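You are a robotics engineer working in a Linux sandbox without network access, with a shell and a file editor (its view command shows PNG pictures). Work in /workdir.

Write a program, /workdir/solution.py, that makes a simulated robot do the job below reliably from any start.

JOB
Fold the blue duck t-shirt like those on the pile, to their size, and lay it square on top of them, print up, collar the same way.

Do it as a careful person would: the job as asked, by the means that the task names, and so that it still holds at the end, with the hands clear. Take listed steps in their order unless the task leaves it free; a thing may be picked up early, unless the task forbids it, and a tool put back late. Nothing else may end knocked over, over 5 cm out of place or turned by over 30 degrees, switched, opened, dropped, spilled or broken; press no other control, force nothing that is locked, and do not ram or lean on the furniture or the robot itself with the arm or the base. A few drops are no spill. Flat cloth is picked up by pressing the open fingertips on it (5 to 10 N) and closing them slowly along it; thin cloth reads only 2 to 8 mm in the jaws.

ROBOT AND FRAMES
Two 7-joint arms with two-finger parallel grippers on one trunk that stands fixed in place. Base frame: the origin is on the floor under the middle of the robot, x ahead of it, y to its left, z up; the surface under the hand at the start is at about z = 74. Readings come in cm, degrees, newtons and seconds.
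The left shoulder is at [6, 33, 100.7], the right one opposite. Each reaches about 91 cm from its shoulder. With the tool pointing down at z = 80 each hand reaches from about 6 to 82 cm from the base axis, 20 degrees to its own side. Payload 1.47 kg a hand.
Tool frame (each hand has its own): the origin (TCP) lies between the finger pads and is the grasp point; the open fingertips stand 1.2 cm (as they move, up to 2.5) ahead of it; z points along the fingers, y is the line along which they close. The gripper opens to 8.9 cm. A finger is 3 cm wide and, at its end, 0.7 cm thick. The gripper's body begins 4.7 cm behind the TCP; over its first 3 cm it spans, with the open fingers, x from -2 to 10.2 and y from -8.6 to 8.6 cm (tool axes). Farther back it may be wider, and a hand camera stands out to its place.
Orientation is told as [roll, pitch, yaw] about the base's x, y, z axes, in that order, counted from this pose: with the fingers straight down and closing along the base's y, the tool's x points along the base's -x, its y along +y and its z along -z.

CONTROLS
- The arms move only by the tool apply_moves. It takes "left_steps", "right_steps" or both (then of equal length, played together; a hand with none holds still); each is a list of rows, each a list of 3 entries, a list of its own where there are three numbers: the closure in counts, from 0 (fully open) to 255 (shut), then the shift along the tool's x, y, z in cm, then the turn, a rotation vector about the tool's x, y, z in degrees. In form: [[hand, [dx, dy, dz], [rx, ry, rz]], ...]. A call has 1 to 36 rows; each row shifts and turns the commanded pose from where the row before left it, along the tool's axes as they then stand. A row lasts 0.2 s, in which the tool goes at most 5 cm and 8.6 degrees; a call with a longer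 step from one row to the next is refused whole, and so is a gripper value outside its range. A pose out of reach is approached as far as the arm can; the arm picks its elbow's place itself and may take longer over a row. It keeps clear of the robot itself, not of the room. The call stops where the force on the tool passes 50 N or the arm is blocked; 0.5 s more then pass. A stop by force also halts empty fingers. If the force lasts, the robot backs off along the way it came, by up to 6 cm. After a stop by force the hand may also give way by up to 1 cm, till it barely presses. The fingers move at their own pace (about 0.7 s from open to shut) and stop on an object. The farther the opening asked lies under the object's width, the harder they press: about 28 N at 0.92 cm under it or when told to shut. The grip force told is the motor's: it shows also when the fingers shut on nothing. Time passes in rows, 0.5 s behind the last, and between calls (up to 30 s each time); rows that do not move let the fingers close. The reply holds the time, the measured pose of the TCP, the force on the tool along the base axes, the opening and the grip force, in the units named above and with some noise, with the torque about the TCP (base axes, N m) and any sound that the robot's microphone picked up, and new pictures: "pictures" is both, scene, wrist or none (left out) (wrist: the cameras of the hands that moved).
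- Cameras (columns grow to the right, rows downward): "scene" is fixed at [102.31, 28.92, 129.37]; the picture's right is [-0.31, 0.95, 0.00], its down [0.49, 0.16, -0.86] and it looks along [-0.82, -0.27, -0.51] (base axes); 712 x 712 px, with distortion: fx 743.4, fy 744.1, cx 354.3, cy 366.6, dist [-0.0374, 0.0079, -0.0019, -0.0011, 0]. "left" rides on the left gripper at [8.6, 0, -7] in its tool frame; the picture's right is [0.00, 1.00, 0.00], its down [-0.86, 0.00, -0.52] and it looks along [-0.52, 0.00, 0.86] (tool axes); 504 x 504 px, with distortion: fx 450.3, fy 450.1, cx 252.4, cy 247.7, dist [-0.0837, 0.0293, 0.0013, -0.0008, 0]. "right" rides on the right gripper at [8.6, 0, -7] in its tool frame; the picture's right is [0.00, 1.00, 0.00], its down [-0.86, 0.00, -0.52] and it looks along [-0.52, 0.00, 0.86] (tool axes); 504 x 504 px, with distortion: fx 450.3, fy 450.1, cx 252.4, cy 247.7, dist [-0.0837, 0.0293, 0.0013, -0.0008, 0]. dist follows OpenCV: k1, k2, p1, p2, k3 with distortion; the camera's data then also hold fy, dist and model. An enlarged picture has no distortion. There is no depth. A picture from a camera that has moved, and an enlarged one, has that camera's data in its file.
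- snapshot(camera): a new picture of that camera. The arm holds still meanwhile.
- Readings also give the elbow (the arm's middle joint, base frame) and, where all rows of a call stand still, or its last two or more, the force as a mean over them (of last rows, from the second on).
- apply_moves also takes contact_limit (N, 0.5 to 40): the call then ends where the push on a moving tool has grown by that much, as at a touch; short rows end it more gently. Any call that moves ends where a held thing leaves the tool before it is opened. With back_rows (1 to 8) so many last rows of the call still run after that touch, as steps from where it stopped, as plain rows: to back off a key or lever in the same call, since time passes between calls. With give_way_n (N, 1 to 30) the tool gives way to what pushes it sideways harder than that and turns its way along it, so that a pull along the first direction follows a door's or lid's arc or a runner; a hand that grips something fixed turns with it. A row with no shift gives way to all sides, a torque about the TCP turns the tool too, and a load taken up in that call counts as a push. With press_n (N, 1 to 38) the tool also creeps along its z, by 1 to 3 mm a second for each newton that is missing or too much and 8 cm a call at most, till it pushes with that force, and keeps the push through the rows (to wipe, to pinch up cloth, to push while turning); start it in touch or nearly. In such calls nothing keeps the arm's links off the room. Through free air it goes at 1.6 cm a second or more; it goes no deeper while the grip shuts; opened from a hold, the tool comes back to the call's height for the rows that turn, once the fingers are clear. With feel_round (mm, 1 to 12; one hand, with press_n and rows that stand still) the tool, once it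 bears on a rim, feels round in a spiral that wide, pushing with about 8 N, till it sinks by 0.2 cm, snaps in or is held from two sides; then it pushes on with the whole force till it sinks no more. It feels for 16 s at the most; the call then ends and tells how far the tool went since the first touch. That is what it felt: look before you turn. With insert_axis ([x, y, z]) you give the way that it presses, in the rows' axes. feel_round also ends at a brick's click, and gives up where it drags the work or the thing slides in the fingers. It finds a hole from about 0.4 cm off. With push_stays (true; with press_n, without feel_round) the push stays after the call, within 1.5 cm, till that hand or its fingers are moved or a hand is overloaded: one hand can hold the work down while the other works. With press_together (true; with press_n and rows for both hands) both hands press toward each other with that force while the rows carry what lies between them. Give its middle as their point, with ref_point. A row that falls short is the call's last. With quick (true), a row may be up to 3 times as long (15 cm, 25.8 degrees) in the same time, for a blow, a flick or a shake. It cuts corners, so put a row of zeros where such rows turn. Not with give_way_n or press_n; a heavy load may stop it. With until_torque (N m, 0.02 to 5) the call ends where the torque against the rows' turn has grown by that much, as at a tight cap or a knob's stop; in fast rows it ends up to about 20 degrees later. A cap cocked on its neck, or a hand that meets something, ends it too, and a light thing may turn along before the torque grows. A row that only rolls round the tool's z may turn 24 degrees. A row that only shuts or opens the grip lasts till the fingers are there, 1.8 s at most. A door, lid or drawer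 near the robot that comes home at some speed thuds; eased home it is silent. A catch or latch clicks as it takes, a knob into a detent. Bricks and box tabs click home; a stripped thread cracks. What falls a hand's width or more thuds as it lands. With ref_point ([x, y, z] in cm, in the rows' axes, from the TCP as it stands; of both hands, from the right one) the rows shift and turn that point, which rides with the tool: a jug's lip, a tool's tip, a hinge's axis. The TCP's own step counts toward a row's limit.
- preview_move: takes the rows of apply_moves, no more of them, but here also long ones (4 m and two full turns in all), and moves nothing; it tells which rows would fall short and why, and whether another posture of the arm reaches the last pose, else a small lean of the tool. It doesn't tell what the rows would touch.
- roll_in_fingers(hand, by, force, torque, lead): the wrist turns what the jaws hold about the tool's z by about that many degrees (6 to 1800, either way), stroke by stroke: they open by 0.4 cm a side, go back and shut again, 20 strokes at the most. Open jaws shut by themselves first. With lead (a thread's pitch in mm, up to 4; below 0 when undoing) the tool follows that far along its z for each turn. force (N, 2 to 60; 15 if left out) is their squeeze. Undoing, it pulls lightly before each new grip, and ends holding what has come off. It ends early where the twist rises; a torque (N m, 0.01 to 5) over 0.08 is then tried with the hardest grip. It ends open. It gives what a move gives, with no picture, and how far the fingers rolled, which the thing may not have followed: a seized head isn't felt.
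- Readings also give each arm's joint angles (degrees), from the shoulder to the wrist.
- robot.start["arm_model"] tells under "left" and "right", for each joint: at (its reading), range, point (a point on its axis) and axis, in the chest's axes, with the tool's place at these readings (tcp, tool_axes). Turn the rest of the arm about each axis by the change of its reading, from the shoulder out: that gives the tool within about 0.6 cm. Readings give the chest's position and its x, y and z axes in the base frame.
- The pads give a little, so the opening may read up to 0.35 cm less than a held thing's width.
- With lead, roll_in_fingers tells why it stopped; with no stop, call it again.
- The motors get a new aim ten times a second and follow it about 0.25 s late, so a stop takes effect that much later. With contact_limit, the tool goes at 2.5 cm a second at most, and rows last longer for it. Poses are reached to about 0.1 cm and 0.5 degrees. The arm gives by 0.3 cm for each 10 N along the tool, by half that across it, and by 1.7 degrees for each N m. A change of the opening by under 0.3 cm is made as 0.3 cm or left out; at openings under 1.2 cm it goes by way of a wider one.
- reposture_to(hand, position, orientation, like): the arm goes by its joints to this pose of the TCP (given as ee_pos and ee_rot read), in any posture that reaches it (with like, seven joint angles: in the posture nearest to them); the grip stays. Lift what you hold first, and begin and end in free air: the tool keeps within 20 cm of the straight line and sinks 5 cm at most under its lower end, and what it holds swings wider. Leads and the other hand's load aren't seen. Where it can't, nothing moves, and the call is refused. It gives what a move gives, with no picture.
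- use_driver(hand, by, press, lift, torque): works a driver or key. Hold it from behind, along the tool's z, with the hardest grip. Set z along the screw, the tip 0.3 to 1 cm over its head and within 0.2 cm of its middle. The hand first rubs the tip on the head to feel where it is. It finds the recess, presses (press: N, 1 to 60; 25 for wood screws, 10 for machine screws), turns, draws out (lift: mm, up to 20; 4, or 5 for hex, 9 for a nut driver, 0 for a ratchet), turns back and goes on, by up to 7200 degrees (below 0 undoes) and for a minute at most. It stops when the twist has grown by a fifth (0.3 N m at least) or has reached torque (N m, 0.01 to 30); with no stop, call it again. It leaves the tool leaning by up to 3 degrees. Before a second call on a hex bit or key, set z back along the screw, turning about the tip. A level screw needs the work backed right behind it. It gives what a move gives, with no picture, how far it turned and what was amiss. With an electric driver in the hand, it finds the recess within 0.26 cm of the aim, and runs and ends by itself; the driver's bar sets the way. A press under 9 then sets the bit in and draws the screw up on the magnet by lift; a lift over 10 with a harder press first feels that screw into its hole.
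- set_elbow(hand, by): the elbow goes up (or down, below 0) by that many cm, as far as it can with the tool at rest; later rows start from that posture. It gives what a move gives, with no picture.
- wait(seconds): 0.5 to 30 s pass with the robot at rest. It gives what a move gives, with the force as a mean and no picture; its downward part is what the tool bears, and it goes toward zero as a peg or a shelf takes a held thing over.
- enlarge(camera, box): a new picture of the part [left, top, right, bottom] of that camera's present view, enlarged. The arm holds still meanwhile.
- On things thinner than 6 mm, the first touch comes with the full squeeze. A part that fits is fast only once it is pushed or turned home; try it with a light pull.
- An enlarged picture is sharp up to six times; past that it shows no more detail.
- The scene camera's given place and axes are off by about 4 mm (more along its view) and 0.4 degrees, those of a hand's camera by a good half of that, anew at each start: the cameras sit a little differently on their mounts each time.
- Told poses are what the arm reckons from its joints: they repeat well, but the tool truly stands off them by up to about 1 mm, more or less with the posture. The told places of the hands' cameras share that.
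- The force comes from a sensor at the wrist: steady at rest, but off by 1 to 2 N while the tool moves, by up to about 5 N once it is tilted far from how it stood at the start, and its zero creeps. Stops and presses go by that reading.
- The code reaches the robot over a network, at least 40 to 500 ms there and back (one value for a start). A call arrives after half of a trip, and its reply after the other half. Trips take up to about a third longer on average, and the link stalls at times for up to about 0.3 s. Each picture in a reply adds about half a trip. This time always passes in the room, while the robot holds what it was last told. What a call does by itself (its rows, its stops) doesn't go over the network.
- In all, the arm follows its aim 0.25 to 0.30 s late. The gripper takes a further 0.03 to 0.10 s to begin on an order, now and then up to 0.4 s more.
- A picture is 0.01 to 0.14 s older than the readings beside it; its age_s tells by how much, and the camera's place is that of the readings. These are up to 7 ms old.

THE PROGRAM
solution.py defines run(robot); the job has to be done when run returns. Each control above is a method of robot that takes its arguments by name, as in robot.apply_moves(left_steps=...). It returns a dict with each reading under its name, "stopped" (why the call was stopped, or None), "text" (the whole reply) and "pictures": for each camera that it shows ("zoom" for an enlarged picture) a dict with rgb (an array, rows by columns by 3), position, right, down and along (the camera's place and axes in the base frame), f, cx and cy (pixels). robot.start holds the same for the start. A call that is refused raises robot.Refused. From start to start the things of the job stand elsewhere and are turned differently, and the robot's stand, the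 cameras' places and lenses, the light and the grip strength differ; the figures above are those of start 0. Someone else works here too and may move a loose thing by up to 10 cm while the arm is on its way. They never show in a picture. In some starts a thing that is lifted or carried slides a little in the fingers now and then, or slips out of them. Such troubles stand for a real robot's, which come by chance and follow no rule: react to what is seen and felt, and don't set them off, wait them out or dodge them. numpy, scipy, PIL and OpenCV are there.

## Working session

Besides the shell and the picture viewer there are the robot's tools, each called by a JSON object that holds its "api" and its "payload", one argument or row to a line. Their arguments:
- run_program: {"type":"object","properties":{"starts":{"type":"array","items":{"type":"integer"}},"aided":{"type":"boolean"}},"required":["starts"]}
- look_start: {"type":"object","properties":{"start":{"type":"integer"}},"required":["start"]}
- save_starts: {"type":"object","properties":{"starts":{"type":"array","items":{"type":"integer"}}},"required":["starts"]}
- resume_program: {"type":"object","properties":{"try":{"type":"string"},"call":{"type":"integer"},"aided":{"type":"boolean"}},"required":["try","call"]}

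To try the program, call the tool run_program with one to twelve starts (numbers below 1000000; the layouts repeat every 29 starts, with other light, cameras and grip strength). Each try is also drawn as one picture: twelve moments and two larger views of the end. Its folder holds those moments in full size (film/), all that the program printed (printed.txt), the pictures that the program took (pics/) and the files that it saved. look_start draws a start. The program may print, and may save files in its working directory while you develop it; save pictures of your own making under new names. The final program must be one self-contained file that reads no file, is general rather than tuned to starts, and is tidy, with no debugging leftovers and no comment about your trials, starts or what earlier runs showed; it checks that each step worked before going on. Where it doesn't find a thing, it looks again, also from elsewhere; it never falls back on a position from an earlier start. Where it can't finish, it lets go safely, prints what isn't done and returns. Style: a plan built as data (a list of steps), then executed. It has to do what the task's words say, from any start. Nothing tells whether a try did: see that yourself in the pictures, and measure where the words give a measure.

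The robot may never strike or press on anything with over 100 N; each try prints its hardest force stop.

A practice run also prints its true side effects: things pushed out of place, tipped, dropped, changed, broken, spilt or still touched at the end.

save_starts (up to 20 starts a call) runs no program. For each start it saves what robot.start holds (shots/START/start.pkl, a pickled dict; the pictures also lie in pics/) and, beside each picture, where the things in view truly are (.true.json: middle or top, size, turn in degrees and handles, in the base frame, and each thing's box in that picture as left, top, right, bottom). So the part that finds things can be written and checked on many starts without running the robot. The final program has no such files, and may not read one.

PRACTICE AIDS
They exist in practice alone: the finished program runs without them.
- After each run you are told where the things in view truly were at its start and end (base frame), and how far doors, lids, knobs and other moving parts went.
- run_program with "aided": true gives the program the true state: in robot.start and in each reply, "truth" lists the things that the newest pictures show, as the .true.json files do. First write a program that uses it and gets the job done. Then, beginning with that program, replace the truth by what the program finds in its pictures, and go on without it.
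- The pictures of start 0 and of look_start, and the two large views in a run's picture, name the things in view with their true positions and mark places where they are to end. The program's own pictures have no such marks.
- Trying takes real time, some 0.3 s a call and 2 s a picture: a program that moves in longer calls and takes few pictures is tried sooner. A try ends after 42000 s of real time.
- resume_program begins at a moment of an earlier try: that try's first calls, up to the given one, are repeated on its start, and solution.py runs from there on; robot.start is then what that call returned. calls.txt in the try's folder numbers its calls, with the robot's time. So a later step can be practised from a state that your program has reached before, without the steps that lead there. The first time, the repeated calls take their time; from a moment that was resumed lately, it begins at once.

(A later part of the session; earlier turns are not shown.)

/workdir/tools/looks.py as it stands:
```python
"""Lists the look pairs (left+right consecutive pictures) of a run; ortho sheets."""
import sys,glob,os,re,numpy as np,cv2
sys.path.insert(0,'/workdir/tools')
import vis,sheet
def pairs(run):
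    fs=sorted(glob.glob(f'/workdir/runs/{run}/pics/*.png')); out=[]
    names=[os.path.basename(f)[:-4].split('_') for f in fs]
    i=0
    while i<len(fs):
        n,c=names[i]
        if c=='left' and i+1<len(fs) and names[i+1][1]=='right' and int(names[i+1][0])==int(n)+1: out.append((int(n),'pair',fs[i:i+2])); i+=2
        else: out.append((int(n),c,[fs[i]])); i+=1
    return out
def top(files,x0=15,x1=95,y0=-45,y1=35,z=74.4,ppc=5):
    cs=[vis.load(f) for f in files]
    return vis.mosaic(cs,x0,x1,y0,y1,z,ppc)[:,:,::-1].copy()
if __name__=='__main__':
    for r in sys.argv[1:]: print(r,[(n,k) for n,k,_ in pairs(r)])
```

{"api": "run_program", "payload": {
  "starts": [419,408,411,421,425,426,429,430,431,406,410,417]
}}

```text
start 419: the program ran to its end; ended at 797 s after 344 calls; force stops 0; side effects: none; picture: runs/028_start419/film.png
truly, at the start (base frame, cm): blue duck t-shirt middle [61.3, -0.9, 77.5], its own corners (two of the hem, then the upper outer ends) [[64.6, -3.7, 74.6], [58.8, -2.5, 74.5], [52.6, -3.9, 74.5], [66.1, 2.8, 74.5]], the middle of its top edge [55.6, 0.7, 76.6], 20% lying open; washing tray middle [61.1, -1.9, 77.2], turned -91.0 degrees
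truly, at the end (base frame, cm): blue duck t-shirt middle [51.2, -1.9, 75.2], its own corners (two of the hem, then the upper outer ends) [[67.8, -14.9, 74.2], [45.7, -26.9, 74.7], [64.3, 0.3, 74.1], [50.3, 16.5, 74.6]], the middle of its top edge [45.9, 16.4, 77.1], 48% lying open
lay it flat, print up: the result does not look right
lay it flat, print up: the result does not look right
lay it flat, print up: the arms cannot reach that
shake the shirt out: the result does not look right
shake the shirt out: the result does not look right
shake the shirt out: the result does not look right
lay it flat, print up: the result does not look right
shake the shirt out: the result does not look right
lay it flat, print up: the arms cannot reach that
lay it flat, print up: the arms cannot reach that
shake the shirt out: the result does not look right
lay it flat, print up: the arms cannot reach that
lay it flat, print up: the arms cannot reach that
shake the shirt out: the fingers hold nothing
shake the shirt out: the result does not look right
shake the shirt out: the result does not look right
Not done: shake the shirt out; lay it flat, print up; fold the sides under; fold it in half; lay it on the pile; slide the tray back; see that the pile is still neat

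start 408: the program ran to its end; ended at 513 s after 200 calls; force stops 0; side effects: none; picture: runs/028_start408/film.png
truly, at the start (base frame, cm): blue duck t-shirt middle [66.5, -5.9, 77.5], its own corners (two of the hem, then the upper outer ends) [[68.8, -9.5, 74.6], [63.7, -6.6, 74.5], [57.3, -6.1, 74.5], [72.3, -3.9, 74.5]], the middle of its top edge [61.6, -2.6, 76.6], 20% lying open; washing tray middle [66.1, -6.8, 77.2], turned -109.0 degrees
truly, at the end (base frame, cm): blue duck t-shirt middle [64.0, -82.8, 79.5], its own corners (two of the hem, then the upper outer ends) [[73.5, -81.4, 79.5], [72.7, -85.2, 79.4], [68.6, -76.9, 80.1], [68.4, -87.0, 80.0]], the middle of its top edge [74.5, -80.9, 79.4], 26% lying open; folded green t-shirt middle [64.1, -83.5, 77.1], turned -89.0 degrees; folded red t-shirt middle [64.0, -84.4, 75.0], turned -91.0 degrees
lay it flat, print up: the result does not look right
lay it flat, print up: the result does not look right
lay it flat, print up: the result does not look right
lay it flat, print up: the result does not look right
lay it flat, print up: laying it out again does not help
lay it flat, print up: the arms cannot reach that

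start 411: the program ran to its end; ended at 494 s after 210 calls; force stops 0; side effects: none; picture: runs/028_start411/film.png
truly, at the start (base frame, cm): blue duck t-shirt middle [57.2, -12.1, 77.5], its own corners (two of the hem, then the upper outer ends) [[60.7, -14.6, 74.6], [54.8, -13.9, 74.5], [48.8, -15.9, 74.5], [61.7, -8.1, 74.5]], the middle of its top edge [51.4, -11.0, 76.6], 20% lying open; washing tray middle [57.1, -13.2, 77.2], turned -86.0 degrees
truly, at the end (base frame, cm): blue duck t-shirt middle [57.1, -98.8, 80.0], its own corners (two of the hem, then the upper outer ends) [[65.8, -98.1, 80.1], [63.3, -101.1, 79.0], [62.3, -94.7, 81.5], [62.2, -102.1, 79.9]], the middle of its top edge [66.3, -99.1, 78.3], 24% lying open; folded green t-shirt middle [59.1, -98.5, 77.1], turned -89.0 degrees; folded red t-shirt middle [59.0, -99.3, 75.0], turned -91.0 degrees
shake the shirt out: the result does not look right
shake the shirt out: the result does not look right
shake the shirt out: the result does not look right
fold the sides under: the arms cannot reach that
fold the sides under: the arms cannot reach that
fold the sides under: the arms cannot reach that
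fold the sides under: the arms cannot reach that

start 421: the program ran to its end; ended at 587 s after 223 calls; force stops 0; side effects: none; picture: runs/028_start421/film.png
truly, at the start (base frame, cm): blue duck t-shirt middle [61.3, -1.2, 77.5], its own corners (two of the hem, then the upper outer ends) [[64.9, -3.5, 74.6], [59.0, -3.1, 74.5], [53.0, -5.2, 74.5], [65.7, 3.0, 74.5]], the middle of its top edge [55.5, -0.2, 76.6], 20% lying open; washing tray middle [61.3, -2.2, 77.2], turned -84.0 degrees
truly, at the end (base frame, cm): blue duck t-shirt middle [58.1, -78.4, 79.6], its own corners (two of the hem, then the upper outer ends) [[67.7, -74.7, 79.3], [66.3, -78.6, 80.6], [64.4, -75.5, 80.5], [63.5, -83.3, 81.2]], the middle of its top edge [68.6, -78.6, 79.4], 26% lying open; folded green t-shirt middle [59.1, -78.5, 77.1], turned -89.0 degrees; folded red t-shirt middle [59.0, -79.3, 75.0], turned -91.0 degrees
shake the shirt out: the result does not look right
shake the shirt out: the result does not look right
shake the shirt out: the result does not look right
shake the shirt out: the result does not look right
lay it flat, print up: the result does not look right
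lay it flat, print up: the result does not look right

start 425: the program ran to its end; ended at 375 s after 150 calls; force stops 0; side effects: none; picture: runs/028_start425/film.png
truly, at the start (base frame, cm): blue duck t-shirt middle [55.8, -9.5, 77.5], its own corners (two of the hem, then the upper outer ends) [[58.1, -13.2, 74.6], [52.9, -10.3, 74.5], [46.6, -9.7, 74.5], [61.5, -7.5, 74.5]], the middle of its top edge [50.9, -6.2, 76.6], 20% lying open; washing tray middle [55.3, -10.5, 77.2], turned -109.0 degrees
truly, at the end (base frame, cm): blue duck t-shirt middle [53.6, -88.5, 79.5], its own corners (two of the hem, then the upper outer ends) [[61.2, -86.4, 79.5], [62.7, -88.7, 79.0], [58.3, -83.0, 80.1], [59.4, -93.3, 80.6]], the middle of its top edge [63.9, -89.2, 78.3], 26% lying open; folded green t-shirt middle [54.1, -88.5, 77.1], turned -89.0 degrees; folded red t-shirt middle [54.0, -89.3, 75.0], turned -91.0 degrees
shake the shirt out: the result does not look right
shake the shirt out: the result does not look right

start 426: the program ran to its end; ended at 1111 s after 487 calls; force stops 0; side effects: none; picture: runs/028_start426/film.png
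truly, at the start (base frame, cm): blue duck t-shirt middle [44.3, 17.8, 77.5], its own corners (two of the hem, then the upper outer ends) [[48.1, 15.6, 74.6], [42.2, 15.7, 74.5], [36.3, 13.3, 74.5], [48.5, 22.2, 74.5]], the middle of its top edge [38.5, 18.4, 76.6], 20% lying open; washing tray middle [44.4, 16.7, 77.2], turned -81.0 degrees
truly, at the end (base frame, cm): blue duck t-shirt middle [42.7, -63.8, 79.9], its own corners (two of the hem, then the upper outer ends) [[51.6, -61.0, 79.6], [50.3, -68.7, 78.4], [48.5, -59.3, 80.6], [47.1, -64.6, 80.2]], the middle of its top edge [53.3, -65.3, 78.3], 26% lying open; folded green t-shirt middle [44.1, -63.5, 77.1], turned -89.0 degrees; folded red t-shirt middle [44.0, -64.3, 75.0], turned -91.0 degrees
lay it flat, print up: the result does not look right
shake the shirt out: the result does not look right
shake the shirt out: the result does not look right
lay it flat, print up: stopped in row 17 (left hand): the arm was blocked (arm near the other arm); the commanded pose is now the measured one
lay it on the pile: the result does not look right
shake the shirt out: the result does not look right
shake the shirt out: the result does not look right
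lay it flat, print up: the result does not look right
lay it flat, print up: stopped in row 17 (left hand): the arm was blocked (arm near the other arm); the commanded pose is now the measured one
lay it flat, print up: the result does not look right
lay it flat, print up: the result does not look right
lay it flat, print up: the result does not look right
lay it flat, print up: the result does not look right
shake the shirt out: the result does not look right

start 429: the program ran to its end; ended at 330 s after 132 calls; force stops 0; side effects: none; picture: runs/028_start429/film.png
truly, at the start (base frame, cm): blue duck t-shirt middle [57.8, -7.6, 77.5], its own corners (two of the hem, then the upper outer ends) [[60.8, -10.8, 74.6], [55.1, -9.0, 74.5], [48.8, -9.8, 74.5], [62.9, -4.5, 74.5]], the middle of its top edge [52.3, -5.5, 76.6], 20% lying open; washing tray middle [57.5, -8.7, 77.2], turned -96.0 degrees
truly, at the end (base frame, cm): blue duck t-shirt middle [59.2, -93.5, 79.8], its own corners (two of the hem, then the upper outer ends) [[67.2, -90.8, 80.3], [69.1, -93.6, 79.1], [63.6, -89.6, 80.7], [64.8, -97.6, 80.2]], the middle of its top edge [70.0, -92.9, 80.2], 25% lying open; folded green t-shirt middle [59.1, -93.5, 77.1], turned -89.0 degrees; folded red t-shirt middle [59.0, -94.4, 75.0], turned -91.0 degrees
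shake the shirt out: the result does not look right

start 430: the program ran to its end; ended at 259 s after 112 calls; force stops 0; side effects: none; picture: runs/028_start430/film.png
truly, at the start (base frame, cm): blue duck t-shirt middle [48.5, -5.5, 77.5], its own corners (two of the hem, then the upper outer ends) [[50.6, -9.3, 74.6], [45.6, -6.2, 74.5], [39.3, -5.4, 74.5], [54.3, -3.8, 74.5]], the middle of its top edge [43.7, -2.0, 76.6], 20% lying open; washing tray middle [48.0, -6.5, 77.2], turned -111.0 degrees
truly, at the end (base frame, cm): blue duck t-shirt middle [43.1, -83.7, 79.7], its own corners (two of the hem, then the upper outer ends) [[53.6, -81.5, 79.2], [52.1, -86.7, 79.2], [48.4, -79.1, 80.6], [47.9, -88.3, 80.3]], the middle of its top edge [53.8, -83.2, 80.8], 26% lying open; folded green t-shirt middle [44.1, -83.5, 77.1], turned -89.0 degrees; folded red t-shirt middle [44.0, -84.3, 75.0], turned -91.0 degrees

start 431: the program ran to its end; ended at 477 s after 179 calls; force stops 0; side effects: none; picture: runs/028_start431/film.png
truly, at the start (base frame, cm): blue duck t-shirt middle [47.2, -6.1, 77.5], its own corners (two of the hem, then the upper outer ends) [[49.5, -9.7, 74.6], [44.3, -6.9, 74.5], [38.0, -6.5, 74.5], [52.9, -4.0, 74.5]], the middle of its top edge [42.2, -2.9, 76.6], 20% lying open; washing tray middle [46.7, -7.1, 77.2], turned -108.0 degrees
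truly, at the end (base frame, cm): blue duck t-shirt middle [43.0, -83.5, 79.8], its own corners (two of the hem, then the upper outer ends) [[51.4, -78.5, 79.1], [51.5, -84.6, 79.6], [50.1, -81.0, 81.2], [48.8, -81.6, 80.1]], the middle of its top edge [53.0, -81.2, 78.5], 26% lying open; folded green t-shirt middle [44.1, -83.5, 77.1], turned -89.0 degrees; folded red t-shirt middle [44.0, -84.3, 75.0], turned -91.0 degrees
shake the shirt out: the result does not look right
shake the shirt out: the result does not look right
shake the shirt out: the result does not look right

start 406: the program ran to its end; ended at 410 s after 184 calls; force stops 0; side effects: none; picture: runs/028_start406/film.png
truly, at the start (base frame, cm): blue duck t-shirt middle [55.1, 8.5, 77.5], its own corners (two of the hem, then the upper outer ends) [[58.9, 6.3, 74.6], [53.0, 6.4, 74.5], [47.1, 3.9, 74.5], [59.2, 12.9, 74.5]], the middle of its top edge [49.2, 9.0, 76.6], 20% lying open; washing tray middle [55.2, 7.4, 77.2], turned -80.0 degrees
truly, at the end (base frame, cm): blue duck t-shirt middle [52.8, -73.5, 79.8], its own corners (two of the hem, then the upper outer ends) [[62.7, -72.6, 79.3], [59.5, -75.0, 79.8], [58.1, -72.1, 78.9], [56.6, -78.5, 81.2]], the middle of its top edge [64.1, -72.7, 78.7], 25% lying open; folded green t-shirt middle [54.1, -73.5, 77.1], turned -89.0 degrees; folded red t-shirt middle [54.0, -74.3, 75.0], turned -91.0 degrees
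shake the shirt out: the result does not look right
shake the shirt out: the result does not look right
shake the shirt out: the result does not look right
lay it flat, print up: the result does not look right

start 410: the program ran to its end; ended at 303 s after 131 calls; force stops 0; side effects: none; picture: runs/028_start410/film.png
truly, at the start (base frame, cm): blue duck t-shirt middle [54.8, -9.0, 77.5], its own corners (two of the hem, then the upper outer ends) [[57.7, -12.2, 74.6], [52.2, -10.2, 74.5], [45.8, -10.6, 74.5], [60.2, -6.1, 74.5]], the middle of its top edge [49.5, -6.5, 76.6], 20% lying open; washing tray middle [54.5, -10.0, 77.2], turned -100.0 degrees
truly, at the end (base frame, cm): blue duck t-shirt middle [48.7, -88.3, 79.4], its own corners (two of the hem, then the upper outer ends) [[56.9, -85.8, 80.3], [58.5, -87.8, 79.5], [54.3, -83.7, 79.7], [54.4, -92.5, 79.8]], the middle of its top edge [59.3, -88.3, 79.6], 26% lying open; folded green t-shirt middle [49.1, -88.5, 77.1], turned -89.0 degrees; folded red t-shirt middle [49.0, -89.3, 75.0], turned -91.0 degrees
shake the shirt out: the result does not look right

start 417: the program ran to its end; ended at 474 s after 193 calls; force stops 0; side effects: none; picture: runs/028_start417/film.png
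truly, at the start (base frame, cm): blue duck t-shirt middle [60.3, -0.1, 77.5], its own corners (two of the hem, then the upper outer ends) [[62.6, -3.7, 74.6], [57.4, -0.9, 74.5], [51.1, -0.5, 74.5], [65.9, 2.0, 74.5]], the middle of its top edge [55.3, 3.1, 76.6], 20% lying open; washing tray middle [59.8, -1.1, 77.2], turned -108.0 degrees
truly, at the end (base frame, cm): blue duck t-shirt middle [53.7, -83.7, 79.7], its own corners (two of the hem, then the upper outer ends) [[63.8, -82.8, 78.6], [60.9, -83.9, 78.6], [60.0, -79.0, 80.8], [58.0, -89.4, 80.0]], the middle of its top edge [64.5, -82.7, 78.6], 25% lying open; folded green t-shirt middle [54.1, -83.5, 77.1], turned -89.0 degrees; folded red t-shirt middle [54.0, -84.3, 75.0], turned -91.0 degrees
shake the shirt out: the result does not look right
shake the shirt out: the result does not look right
shake the shirt out: the result does not look right
shake the shirt out: the result does not look right
```

```bash
cd /workdir && cp -r runs/028_start419 runs/028_start426 runs/028_start411 runs/028_start408 keep/ 2>/dev/null; python tools/verify.py tmp/v.png $(ls runs | grep ^028_) 2>&1 | tail -30; ls runs/028_start419 runs/028_start419/pics | head -30
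```

```text
 406 looks 2 pile 21.5x17.7 shirt 22.5x16.7 turn   0.9 corner miss 1.1 over pile 1.2 bulge 0.8 fill 0.97 duck 86 at [-4.4  0.2] green duck [-3.8 -0.1]
 408 looks 2 pile 21.2x17.4 shirt 21.6x17.9 turn   2.9 corner miss 1.3 over pile 1.7 bulge 0.5 fill 0.95 duck 80 at [-3.4 -0.5] green duck [-3.8 -0.1]
 410 looks 2 pile 21.3x17.4 shirt 22.5x17.8 turn   0.2 corner miss 1.0 over pile 1.2 bulge 1.0 fill 0.94 duck 84 at [-4.1 -0.8] green duck [-3.8 -0.1]
 411 looks 2 pile 21.4x17.5 shirt 21.7x17.3 turn  -4.3 corner miss 1.7 over pile 1.4 bulge 0.5 fill 0.92 duck 85 at [-3.4 -0.6] green duck [-3.7 -0.1]
 417 looks 2 pile 21.2x17.4 shirt 22.1x16.9 turn   0.5 corner miss 0.9 over pile 1.2 bulge 0.4 fill 0.94 duck 85 at [-3.8  0.1] green duck [-3.8 -0.2]
Traceback (most recent call last):
  File "/workdir/tools/verify.py", line 30, in <module>
    f,pile,z,g=measure(r); x,y=pile.middle; k=11
               ~~~~~~~^^^
  File "/workdir/tools/verify.py", line 21, in measure
    n,f,c,_=B[-1]; sh=S.find_cloth([c],pile.middle,z+.45+1.2); box=S.find_box(sh,pile.heading)
            ~^^^^
IndexError: list index out of range
runs/028_start419:
calls.txt
film
film.png
pics
printed.txt
solution.py

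runs/028_start419/pics:
000_left.json
000_left.png
000_right.json
000_right.png
000_scene.json
000_scene.png
004_left.json
004_left.png
005_right.json
005_right.png
007_right.json
007_right.png
010_right.json
010_right.png
012_right.json
012_right.png
017_left.json
017_left.png
018_right.json
018_right.png
031_right.json
```

```bash
cd /workdir && python tools/verify.py tmp/v.png $(ls runs | grep ^028_ | grep -v 419) 2>&1 | tail -30; cat tmp/lk.py
```

```text
 406 looks 2 pile 21.5x17.7 shirt 22.5x16.7 turn   0.9 corner miss 1.1 over pile 1.2 bulge 0.8 fill 0.97 duck 86 at [-4.4  0.2] green duck [-3.8 -0.1]
 408 looks 2 pile 21.2x17.4 shirt 21.6x17.9 turn   2.9 corner miss 1.3 over pile 1.7 bulge 0.5 fill 0.95 duck 80 at [-3.4 -0.5] green duck [-3.8 -0.1]
 410 looks 2 pile 21.3x17.4 shirt 22.5x17.8 turn   0.2 corner miss 1.0 over pile 1.2 bulge 1.0 fill 0.94 duck 84 at [-4.1 -0.8] green duck [-3.8 -0.1]
 411 looks 2 pile 21.4x17.5 shirt 21.7x17.3 turn  -4.3 corner miss 1.7 over pile 1.4 bulge 0.5 fill 0.92 duck 85 at [-3.4 -0.6] green duck [-3.7 -0.1]
 417 looks 2 pile 21.2x17.4 shirt 22.1x16.9 turn   0.5 corner miss 0.9 over pile 1.2 bulge 0.4 fill 0.94 duck 85 at [-3.8  0.1] green duck [-3.8 -0.2]
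 421 looks 2 pile 21.2x17.4 shirt 21.5x17.4 turn   1.7 corner miss 0.6 over pile 1.0 bulge 0.9 fill 0.96 duck 82 at [-3.8 -0.5] green duck [-3.7 -0.1]
 425 looks 2 pile 21.4x17.5 shirt 22.0x17.4 turn   0.8 corner miss 0.7 over pile 1.0 bulge 1.0 fill 0.97 duck 81 at [-3.2 -1. ] green duck [-3.7 -0.1]
 426 looks 5 pile 21.3x17.5 shirt 21.8x18.2 turn  -3.4 corner miss 1.4 over pile 2.2 bulge 1.0 fill 0.94 duck 82 at [-3.8 -0.9] green duck [-3.8 -0.1]
 429 looks 2 pile 21.7x17.8 shirt 21.7x16.9 turn   4.2 corner miss 1.3 over pile 1.0 bulge 1.1 fill 0.99 duck 86 at [-3.  -1.3] green duck [-3.8 -0.1]
 430 looks 2 pile 21.4x17.7 shirt 22.1x17.8 turn  -0.1 corner miss 0.7 over pile 0.9 bulge 0.5 fill 0.94 duck 87 at [-3.5  0. ] green duck [-3.8 -0.1]
 431 looks 2 pile 21.3x17.4 shirt 22.2x18.1 turn  -1.4 corner miss 1.1 over pile 1.6 bulge 0.7 fill 0.92 duck 84 at [-3.4  0.2] green duck [-3.7 -0.1]
import sys; sys.path[:0]=['/workdir/tools','/workdir']
import looks,sheet,vis,numpy as np,solution as S
ims=[];labs=[]
for r in sys.argv[2:]:
    for n,k,f in looks.pairs(r):
        if k!='pair' or n<45: continue
        c=S.find_cloth([vis.load(x) for x in f],np.array([55.,0]),74.5)
        if not c: continue
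        ims.append(looks.top(f,10,100,-45,45,ppc=2.9)); labs.append(f'{r[9:]}:{n} a{c.area:.0f} d{len(c.duck)/64:.0f} m{S.find_neck(c).misfit:.1f}')
sheet.sheet(ims,sys.argv[1],5,261,labs)
```

View /workdir/tmp/v.png

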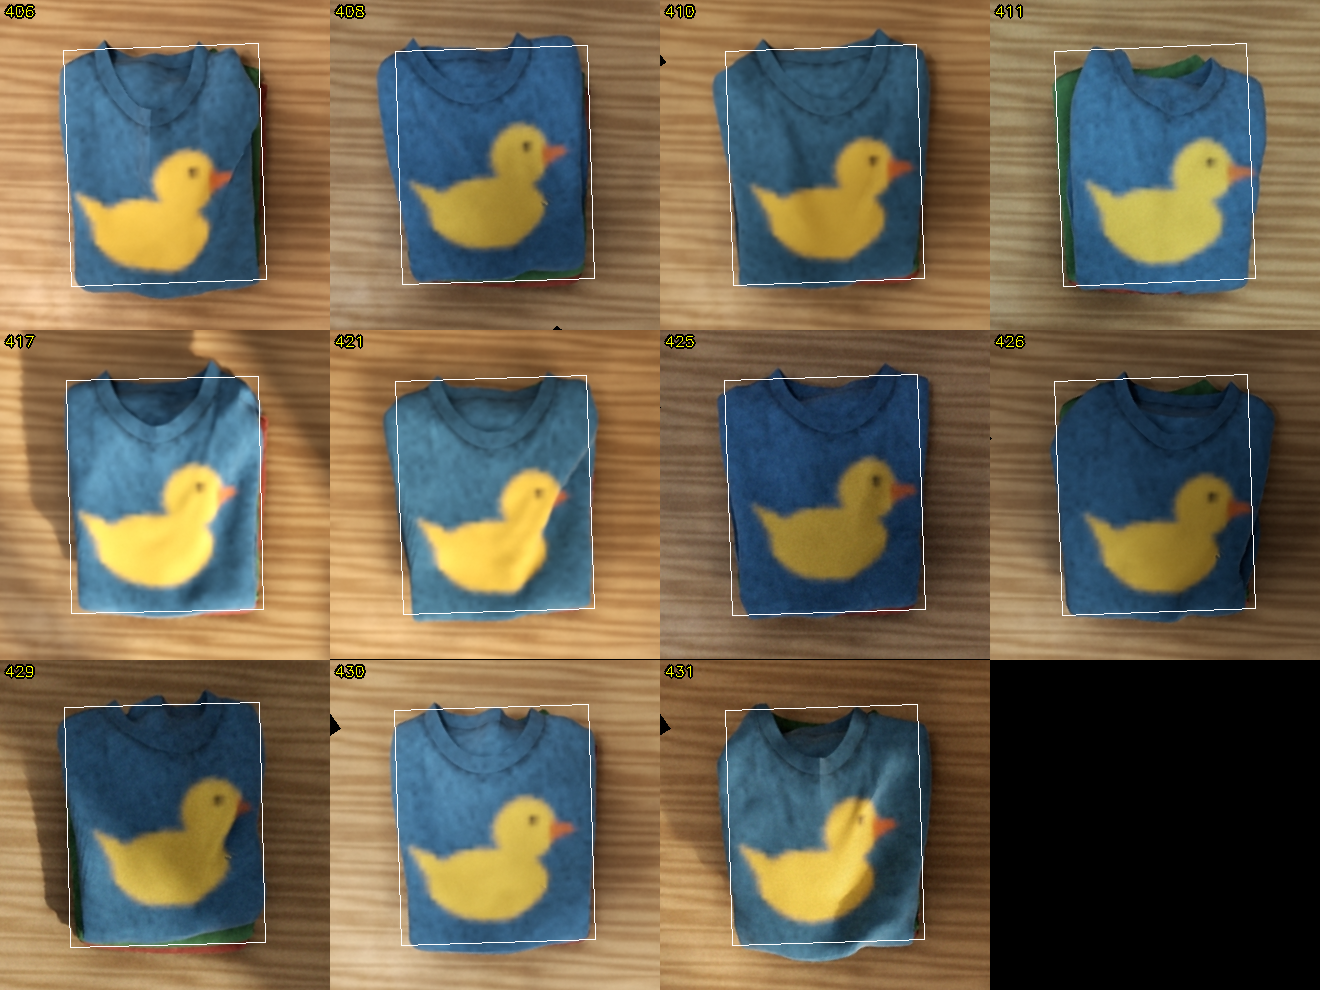

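```bash
cd /workdir && python tmp/lk.py tmp/a.png 028_start419 && python tmp/lk.py tmp/b.png 028_start426 && python tmp/lk.py tmp/c.png 028_start411 028_start408; cat tools/replay.py
```

```text
"""Rebuilds a job's state from a run's pictures and plays one step in the mock. usage: replay.py run look_no action"""
import sys,importlib; sys.path[:0]=['/workdir/tools','/workdir','/workdir/tmp']
import looks,vis,mock,numpy as np,devsol as S
def state(run,n,thick=0.4,quiet=False):
    out=[]
    S.log=lambda *a: out.append(' '.join(str(np.round(x,1).tolist() if isinstance(x,(np.ndarray,float)) else x) for x in a))
    P=looks.pairs(run); pairs={k:[vis.load(x) for x in f] for k,kind,f in P if kind=='pair' and (k==n or k<20)}
    m=mock.Mock(0,render=False); job=S.Job(m)
    first=pairs[min(pairs)]; sh=S.find_cloth(first,np.array([52.,0]),78)
    job.front,job.left=S.find_edges(first,sh.middle,74); tray=S.find_tray(first,sh.middle,80.5)
    F,L=job.front,job.left; job.pile=S.Box(np.array([F+21,L-116]),2,21.3,17.4,0,1); job.pile_top=78.2
    job.tray=np.array([max(min(tray[0],57),F+16),max(L-116+31,-60),-90])
    c=S.find_cloth(pairs[n],np.array([55.,0]),74+thick); job.shirt=S.find_cloth(pairs[n],c.middle,74+thick); job.place=job.shirt.middle
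    job.pictures(job.place,50); out.clear()
    return job,m,out
if __name__=='__main__':
    job,m,out=state(sys.argv[1],int(sys.argv[2]))
    job.lies_flat()
    perform=job.perform
    def show(stages,place):
        for name,legs in zip(('take','lift','lay'),stages):
            for l in legs: out.append(f'{name} '+' '.join(f'{h[0]} {np.round(p,1).tolist()}' for h,p in l.poses.items())+(' d=%.1f'%S.norm((lambda t:t[0]-t[1])([p[:3]+S.TIP*S.fingers(p[4:]) for p in l.poses.values()])) if len(l.poses)==2 else ''))
        perform(stages,place)
    job.perform=show
    try: getattr(job,sys.argv[3])()
    except S.Setback as e: out.append('SETBACK '+str(e))
    print(job.front,job.left); print('\n'.join(l[:230] for l in out))
```

View /workdir/tmp/a.png

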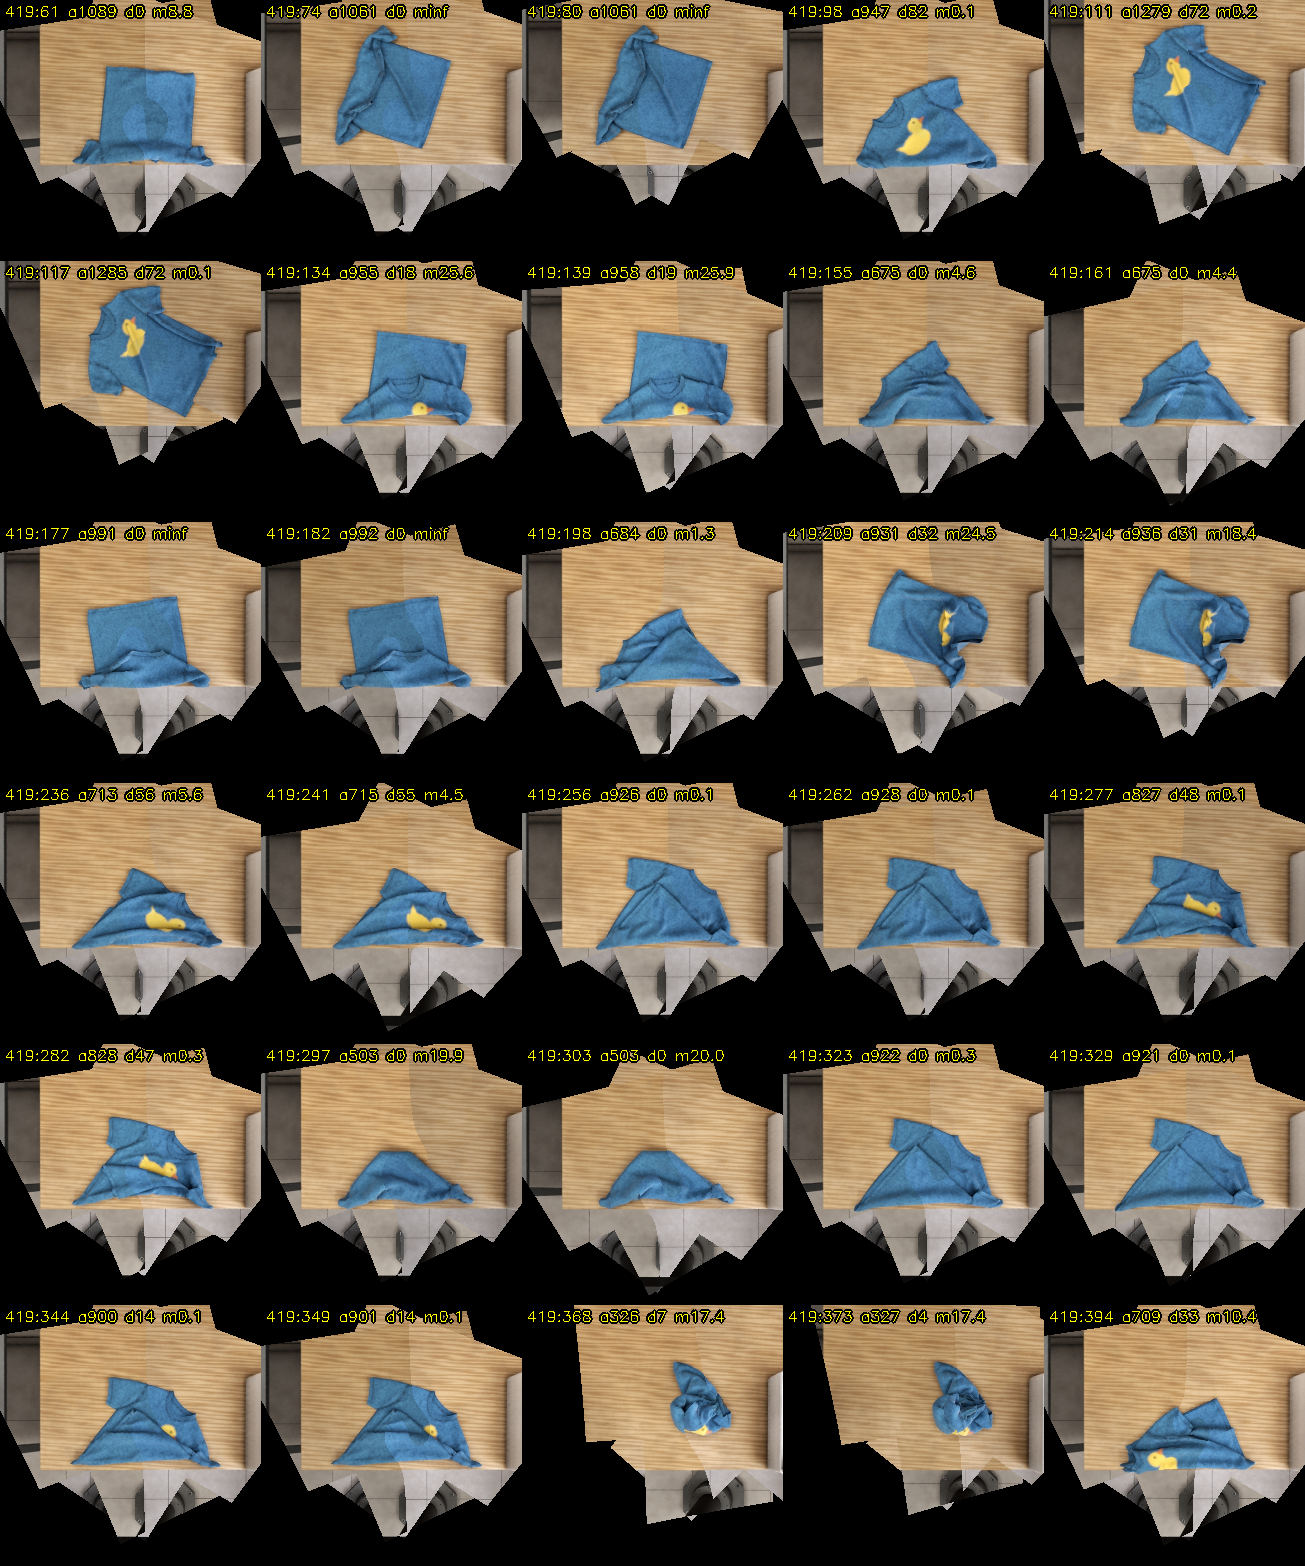

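View /workdir/tmp/b.png

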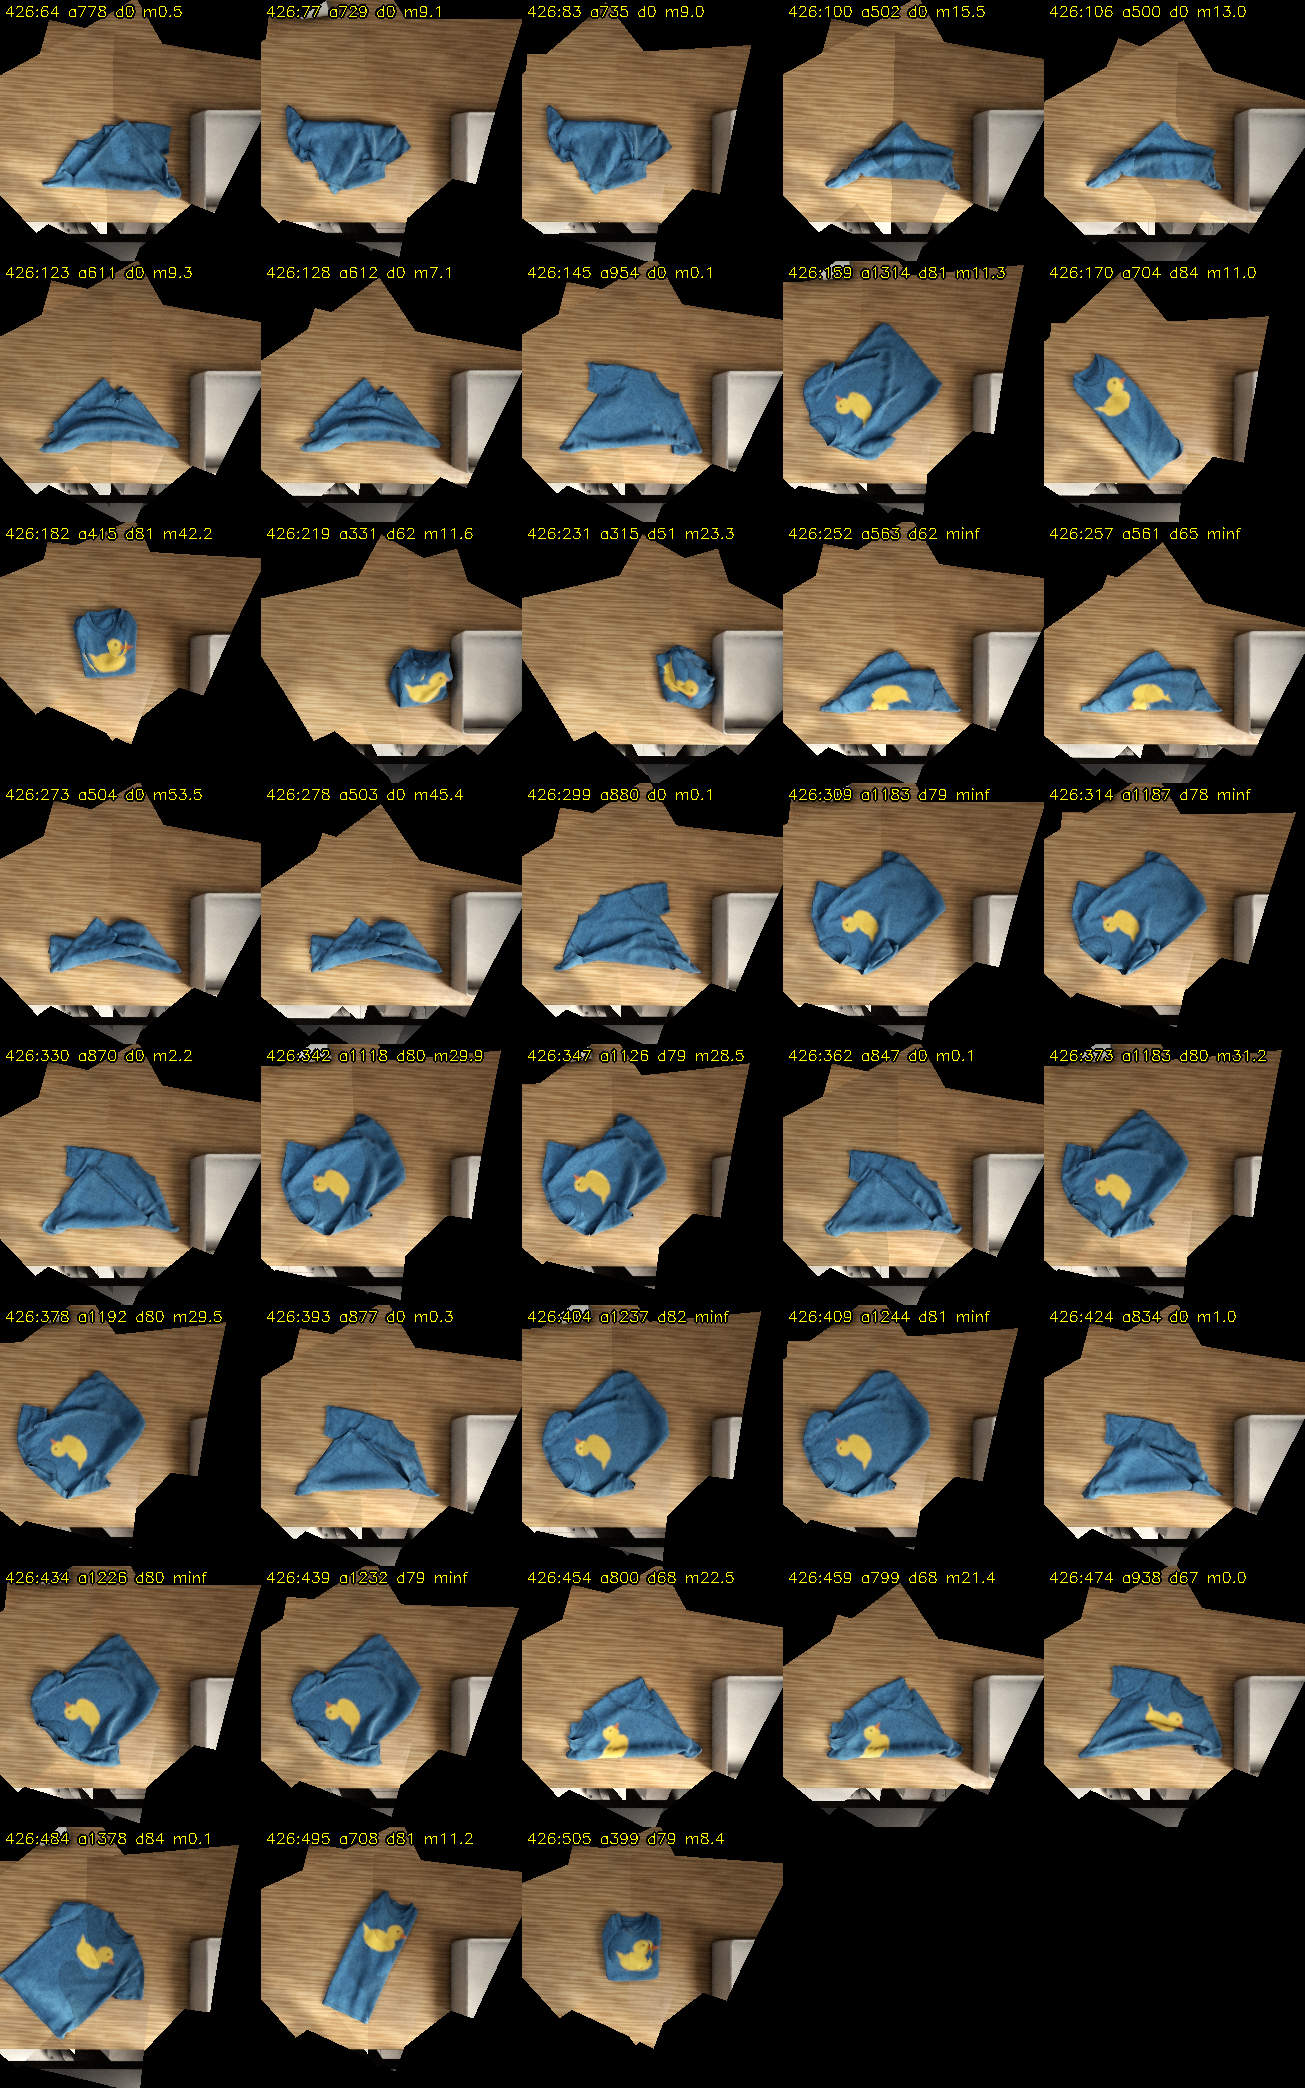

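View /workdir/tmp/c.png

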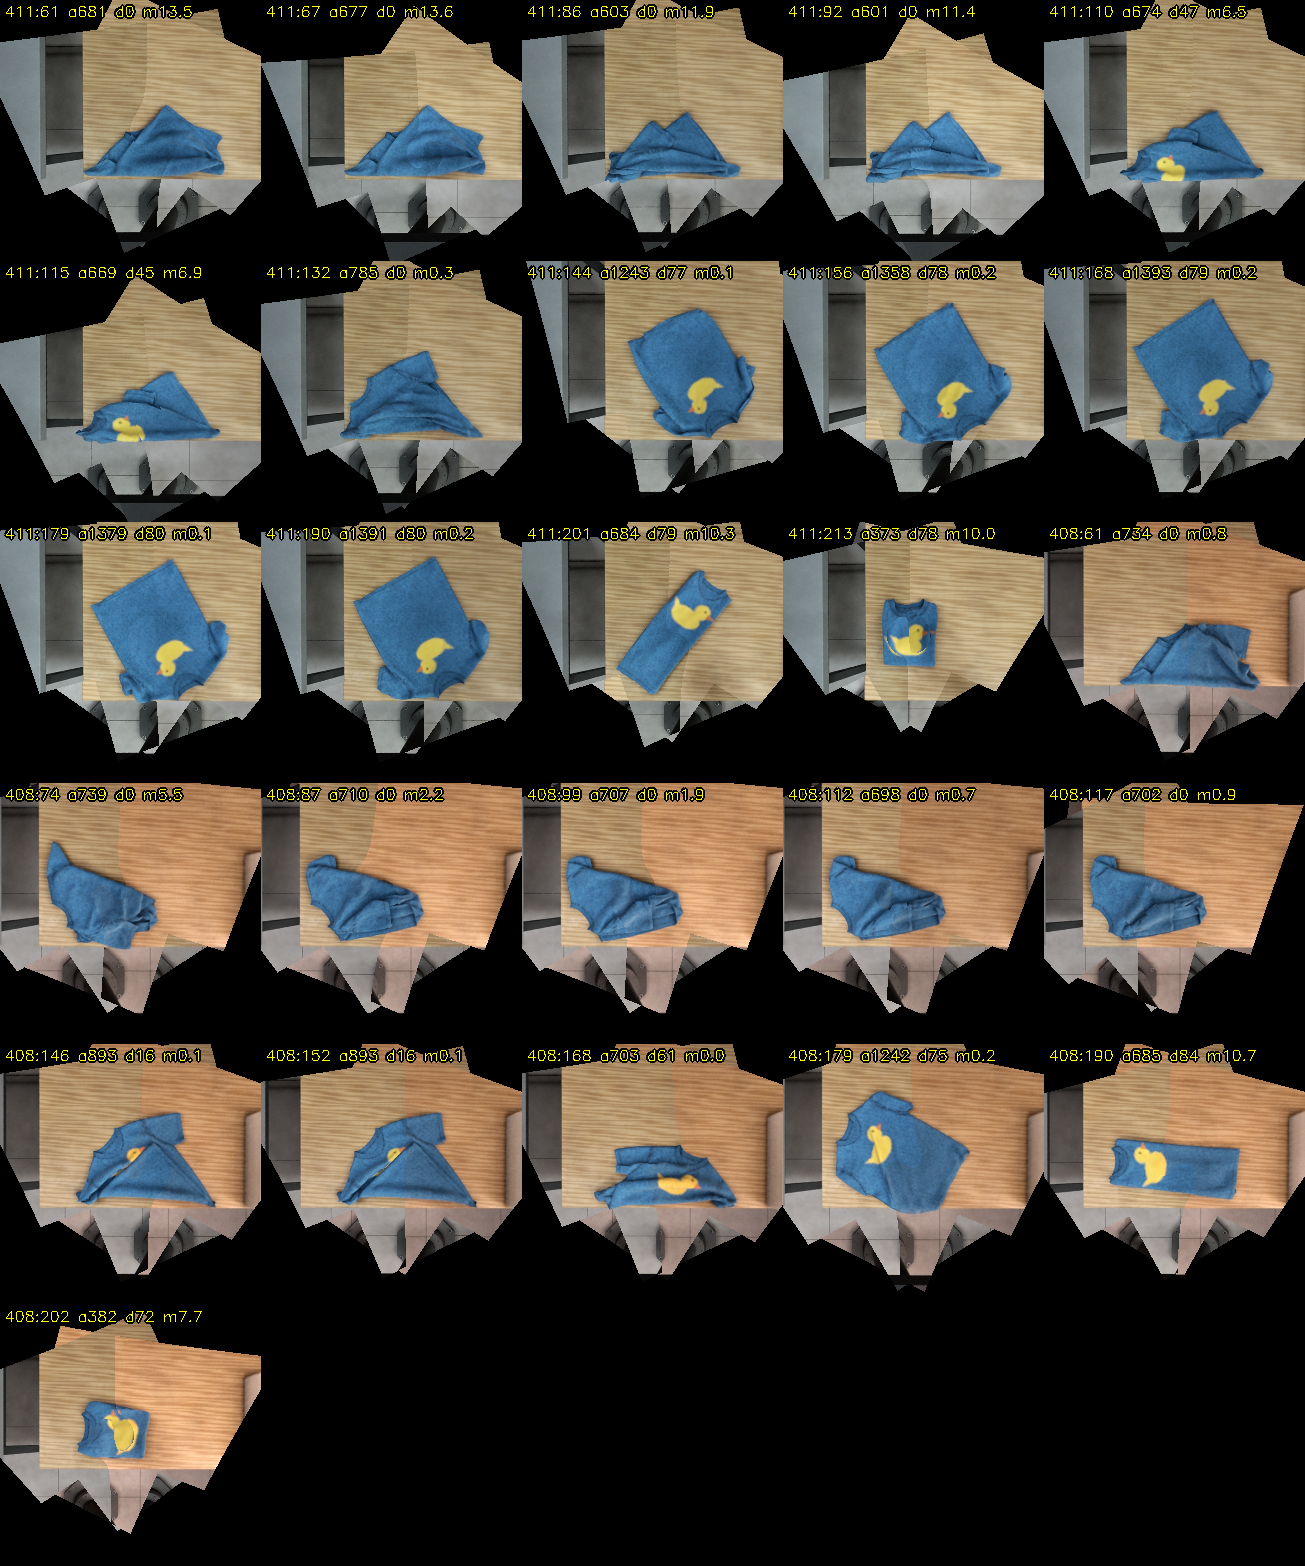

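```bash
cd /workdir && sed -n '140,160p;180,222p' runs/028_start426/calls.txt | cut -c1-220; cat runs/028_start426/printed.txt | head -5
```

```text
140 311.7 s reposture_to
141 314.4 s reposture_to
142 319.1 s apply_moves
143 322.2 s apply_moves
144 327.0 s apply_moves
145 330.4 s reposture_to
146 334.0 s reposture_to
147 336.1 s apply_moves
148 336.2 s snapshot
149 336.3 s snapshot
150 339.0 s reposture_to
151 340.9 s reposture_to
152 340.9 s snapshot
153 342.8 s reposture_to
154 342.8 s snapshot
155 346.1 s reposture_to
156 346.1 s snapshot
157 352.7 s reposture_to
158 356.0 s apply_moves
159 362.2 s apply_moves
160 367.8 s apply_moves
180 400.0 s reposture_to
181 401.4 s apply_moves
182 401.4 s snapshot
183 401.5 s snapshot
184 403.6 s reposture_to
185 405.2 s reposture_to
186 408.8 s apply_moves
187 412.2 s apply_moves
188 415.2 s apply_moves
189 419.0 s apply_moves
190 421.8 s reposture_to
191 423.6 s reposture_to
192 425.0 s apply_moves
193 425.0 s snapshot
194 425.1 s snapshot
195 427.5 s reposture_to
196 429.9 s reposture_to
197 434.0 s apply_moves
198 437.4 s apply_moves
199 440.4 s apply_moves
200 442.8 s apply_moves
201 450.3 s apply_moves
202 452.5 s apply_moves
203 456.9 s apply_moves
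204 460.1 s apply_moves
205 463.4 s apply_moves
206 466.9 s apply_moves
207 469.3 s apply_moves
208 473.5 s apply_moves
209 476.0 s reposture_to
210 479.1 s reposture_to
211 480.9 s apply_moves
212 480.9 s snapshot
213 481.0 s snapshot
214 482.9 s reposture_to
215 484.1 s reposture_to
216 484.9 s apply_moves
217 484.9 s snapshot
218 485.0 s snapshot
219 486.9 s reposture_to
220 489.0 s reposture_to
221 493.4 s apply_moves
222 496.4 s apply_moves
lay it flat, print up: the result does not look right
shake the shirt out: the result does not look right
shake the shirt out: the result does not look right
lay it flat, print up: stopped in row 17 (left hand): the arm was blocked (arm near the other arm); the commanded pose is now the measured one
lay it on the pile: the result does not look right
```

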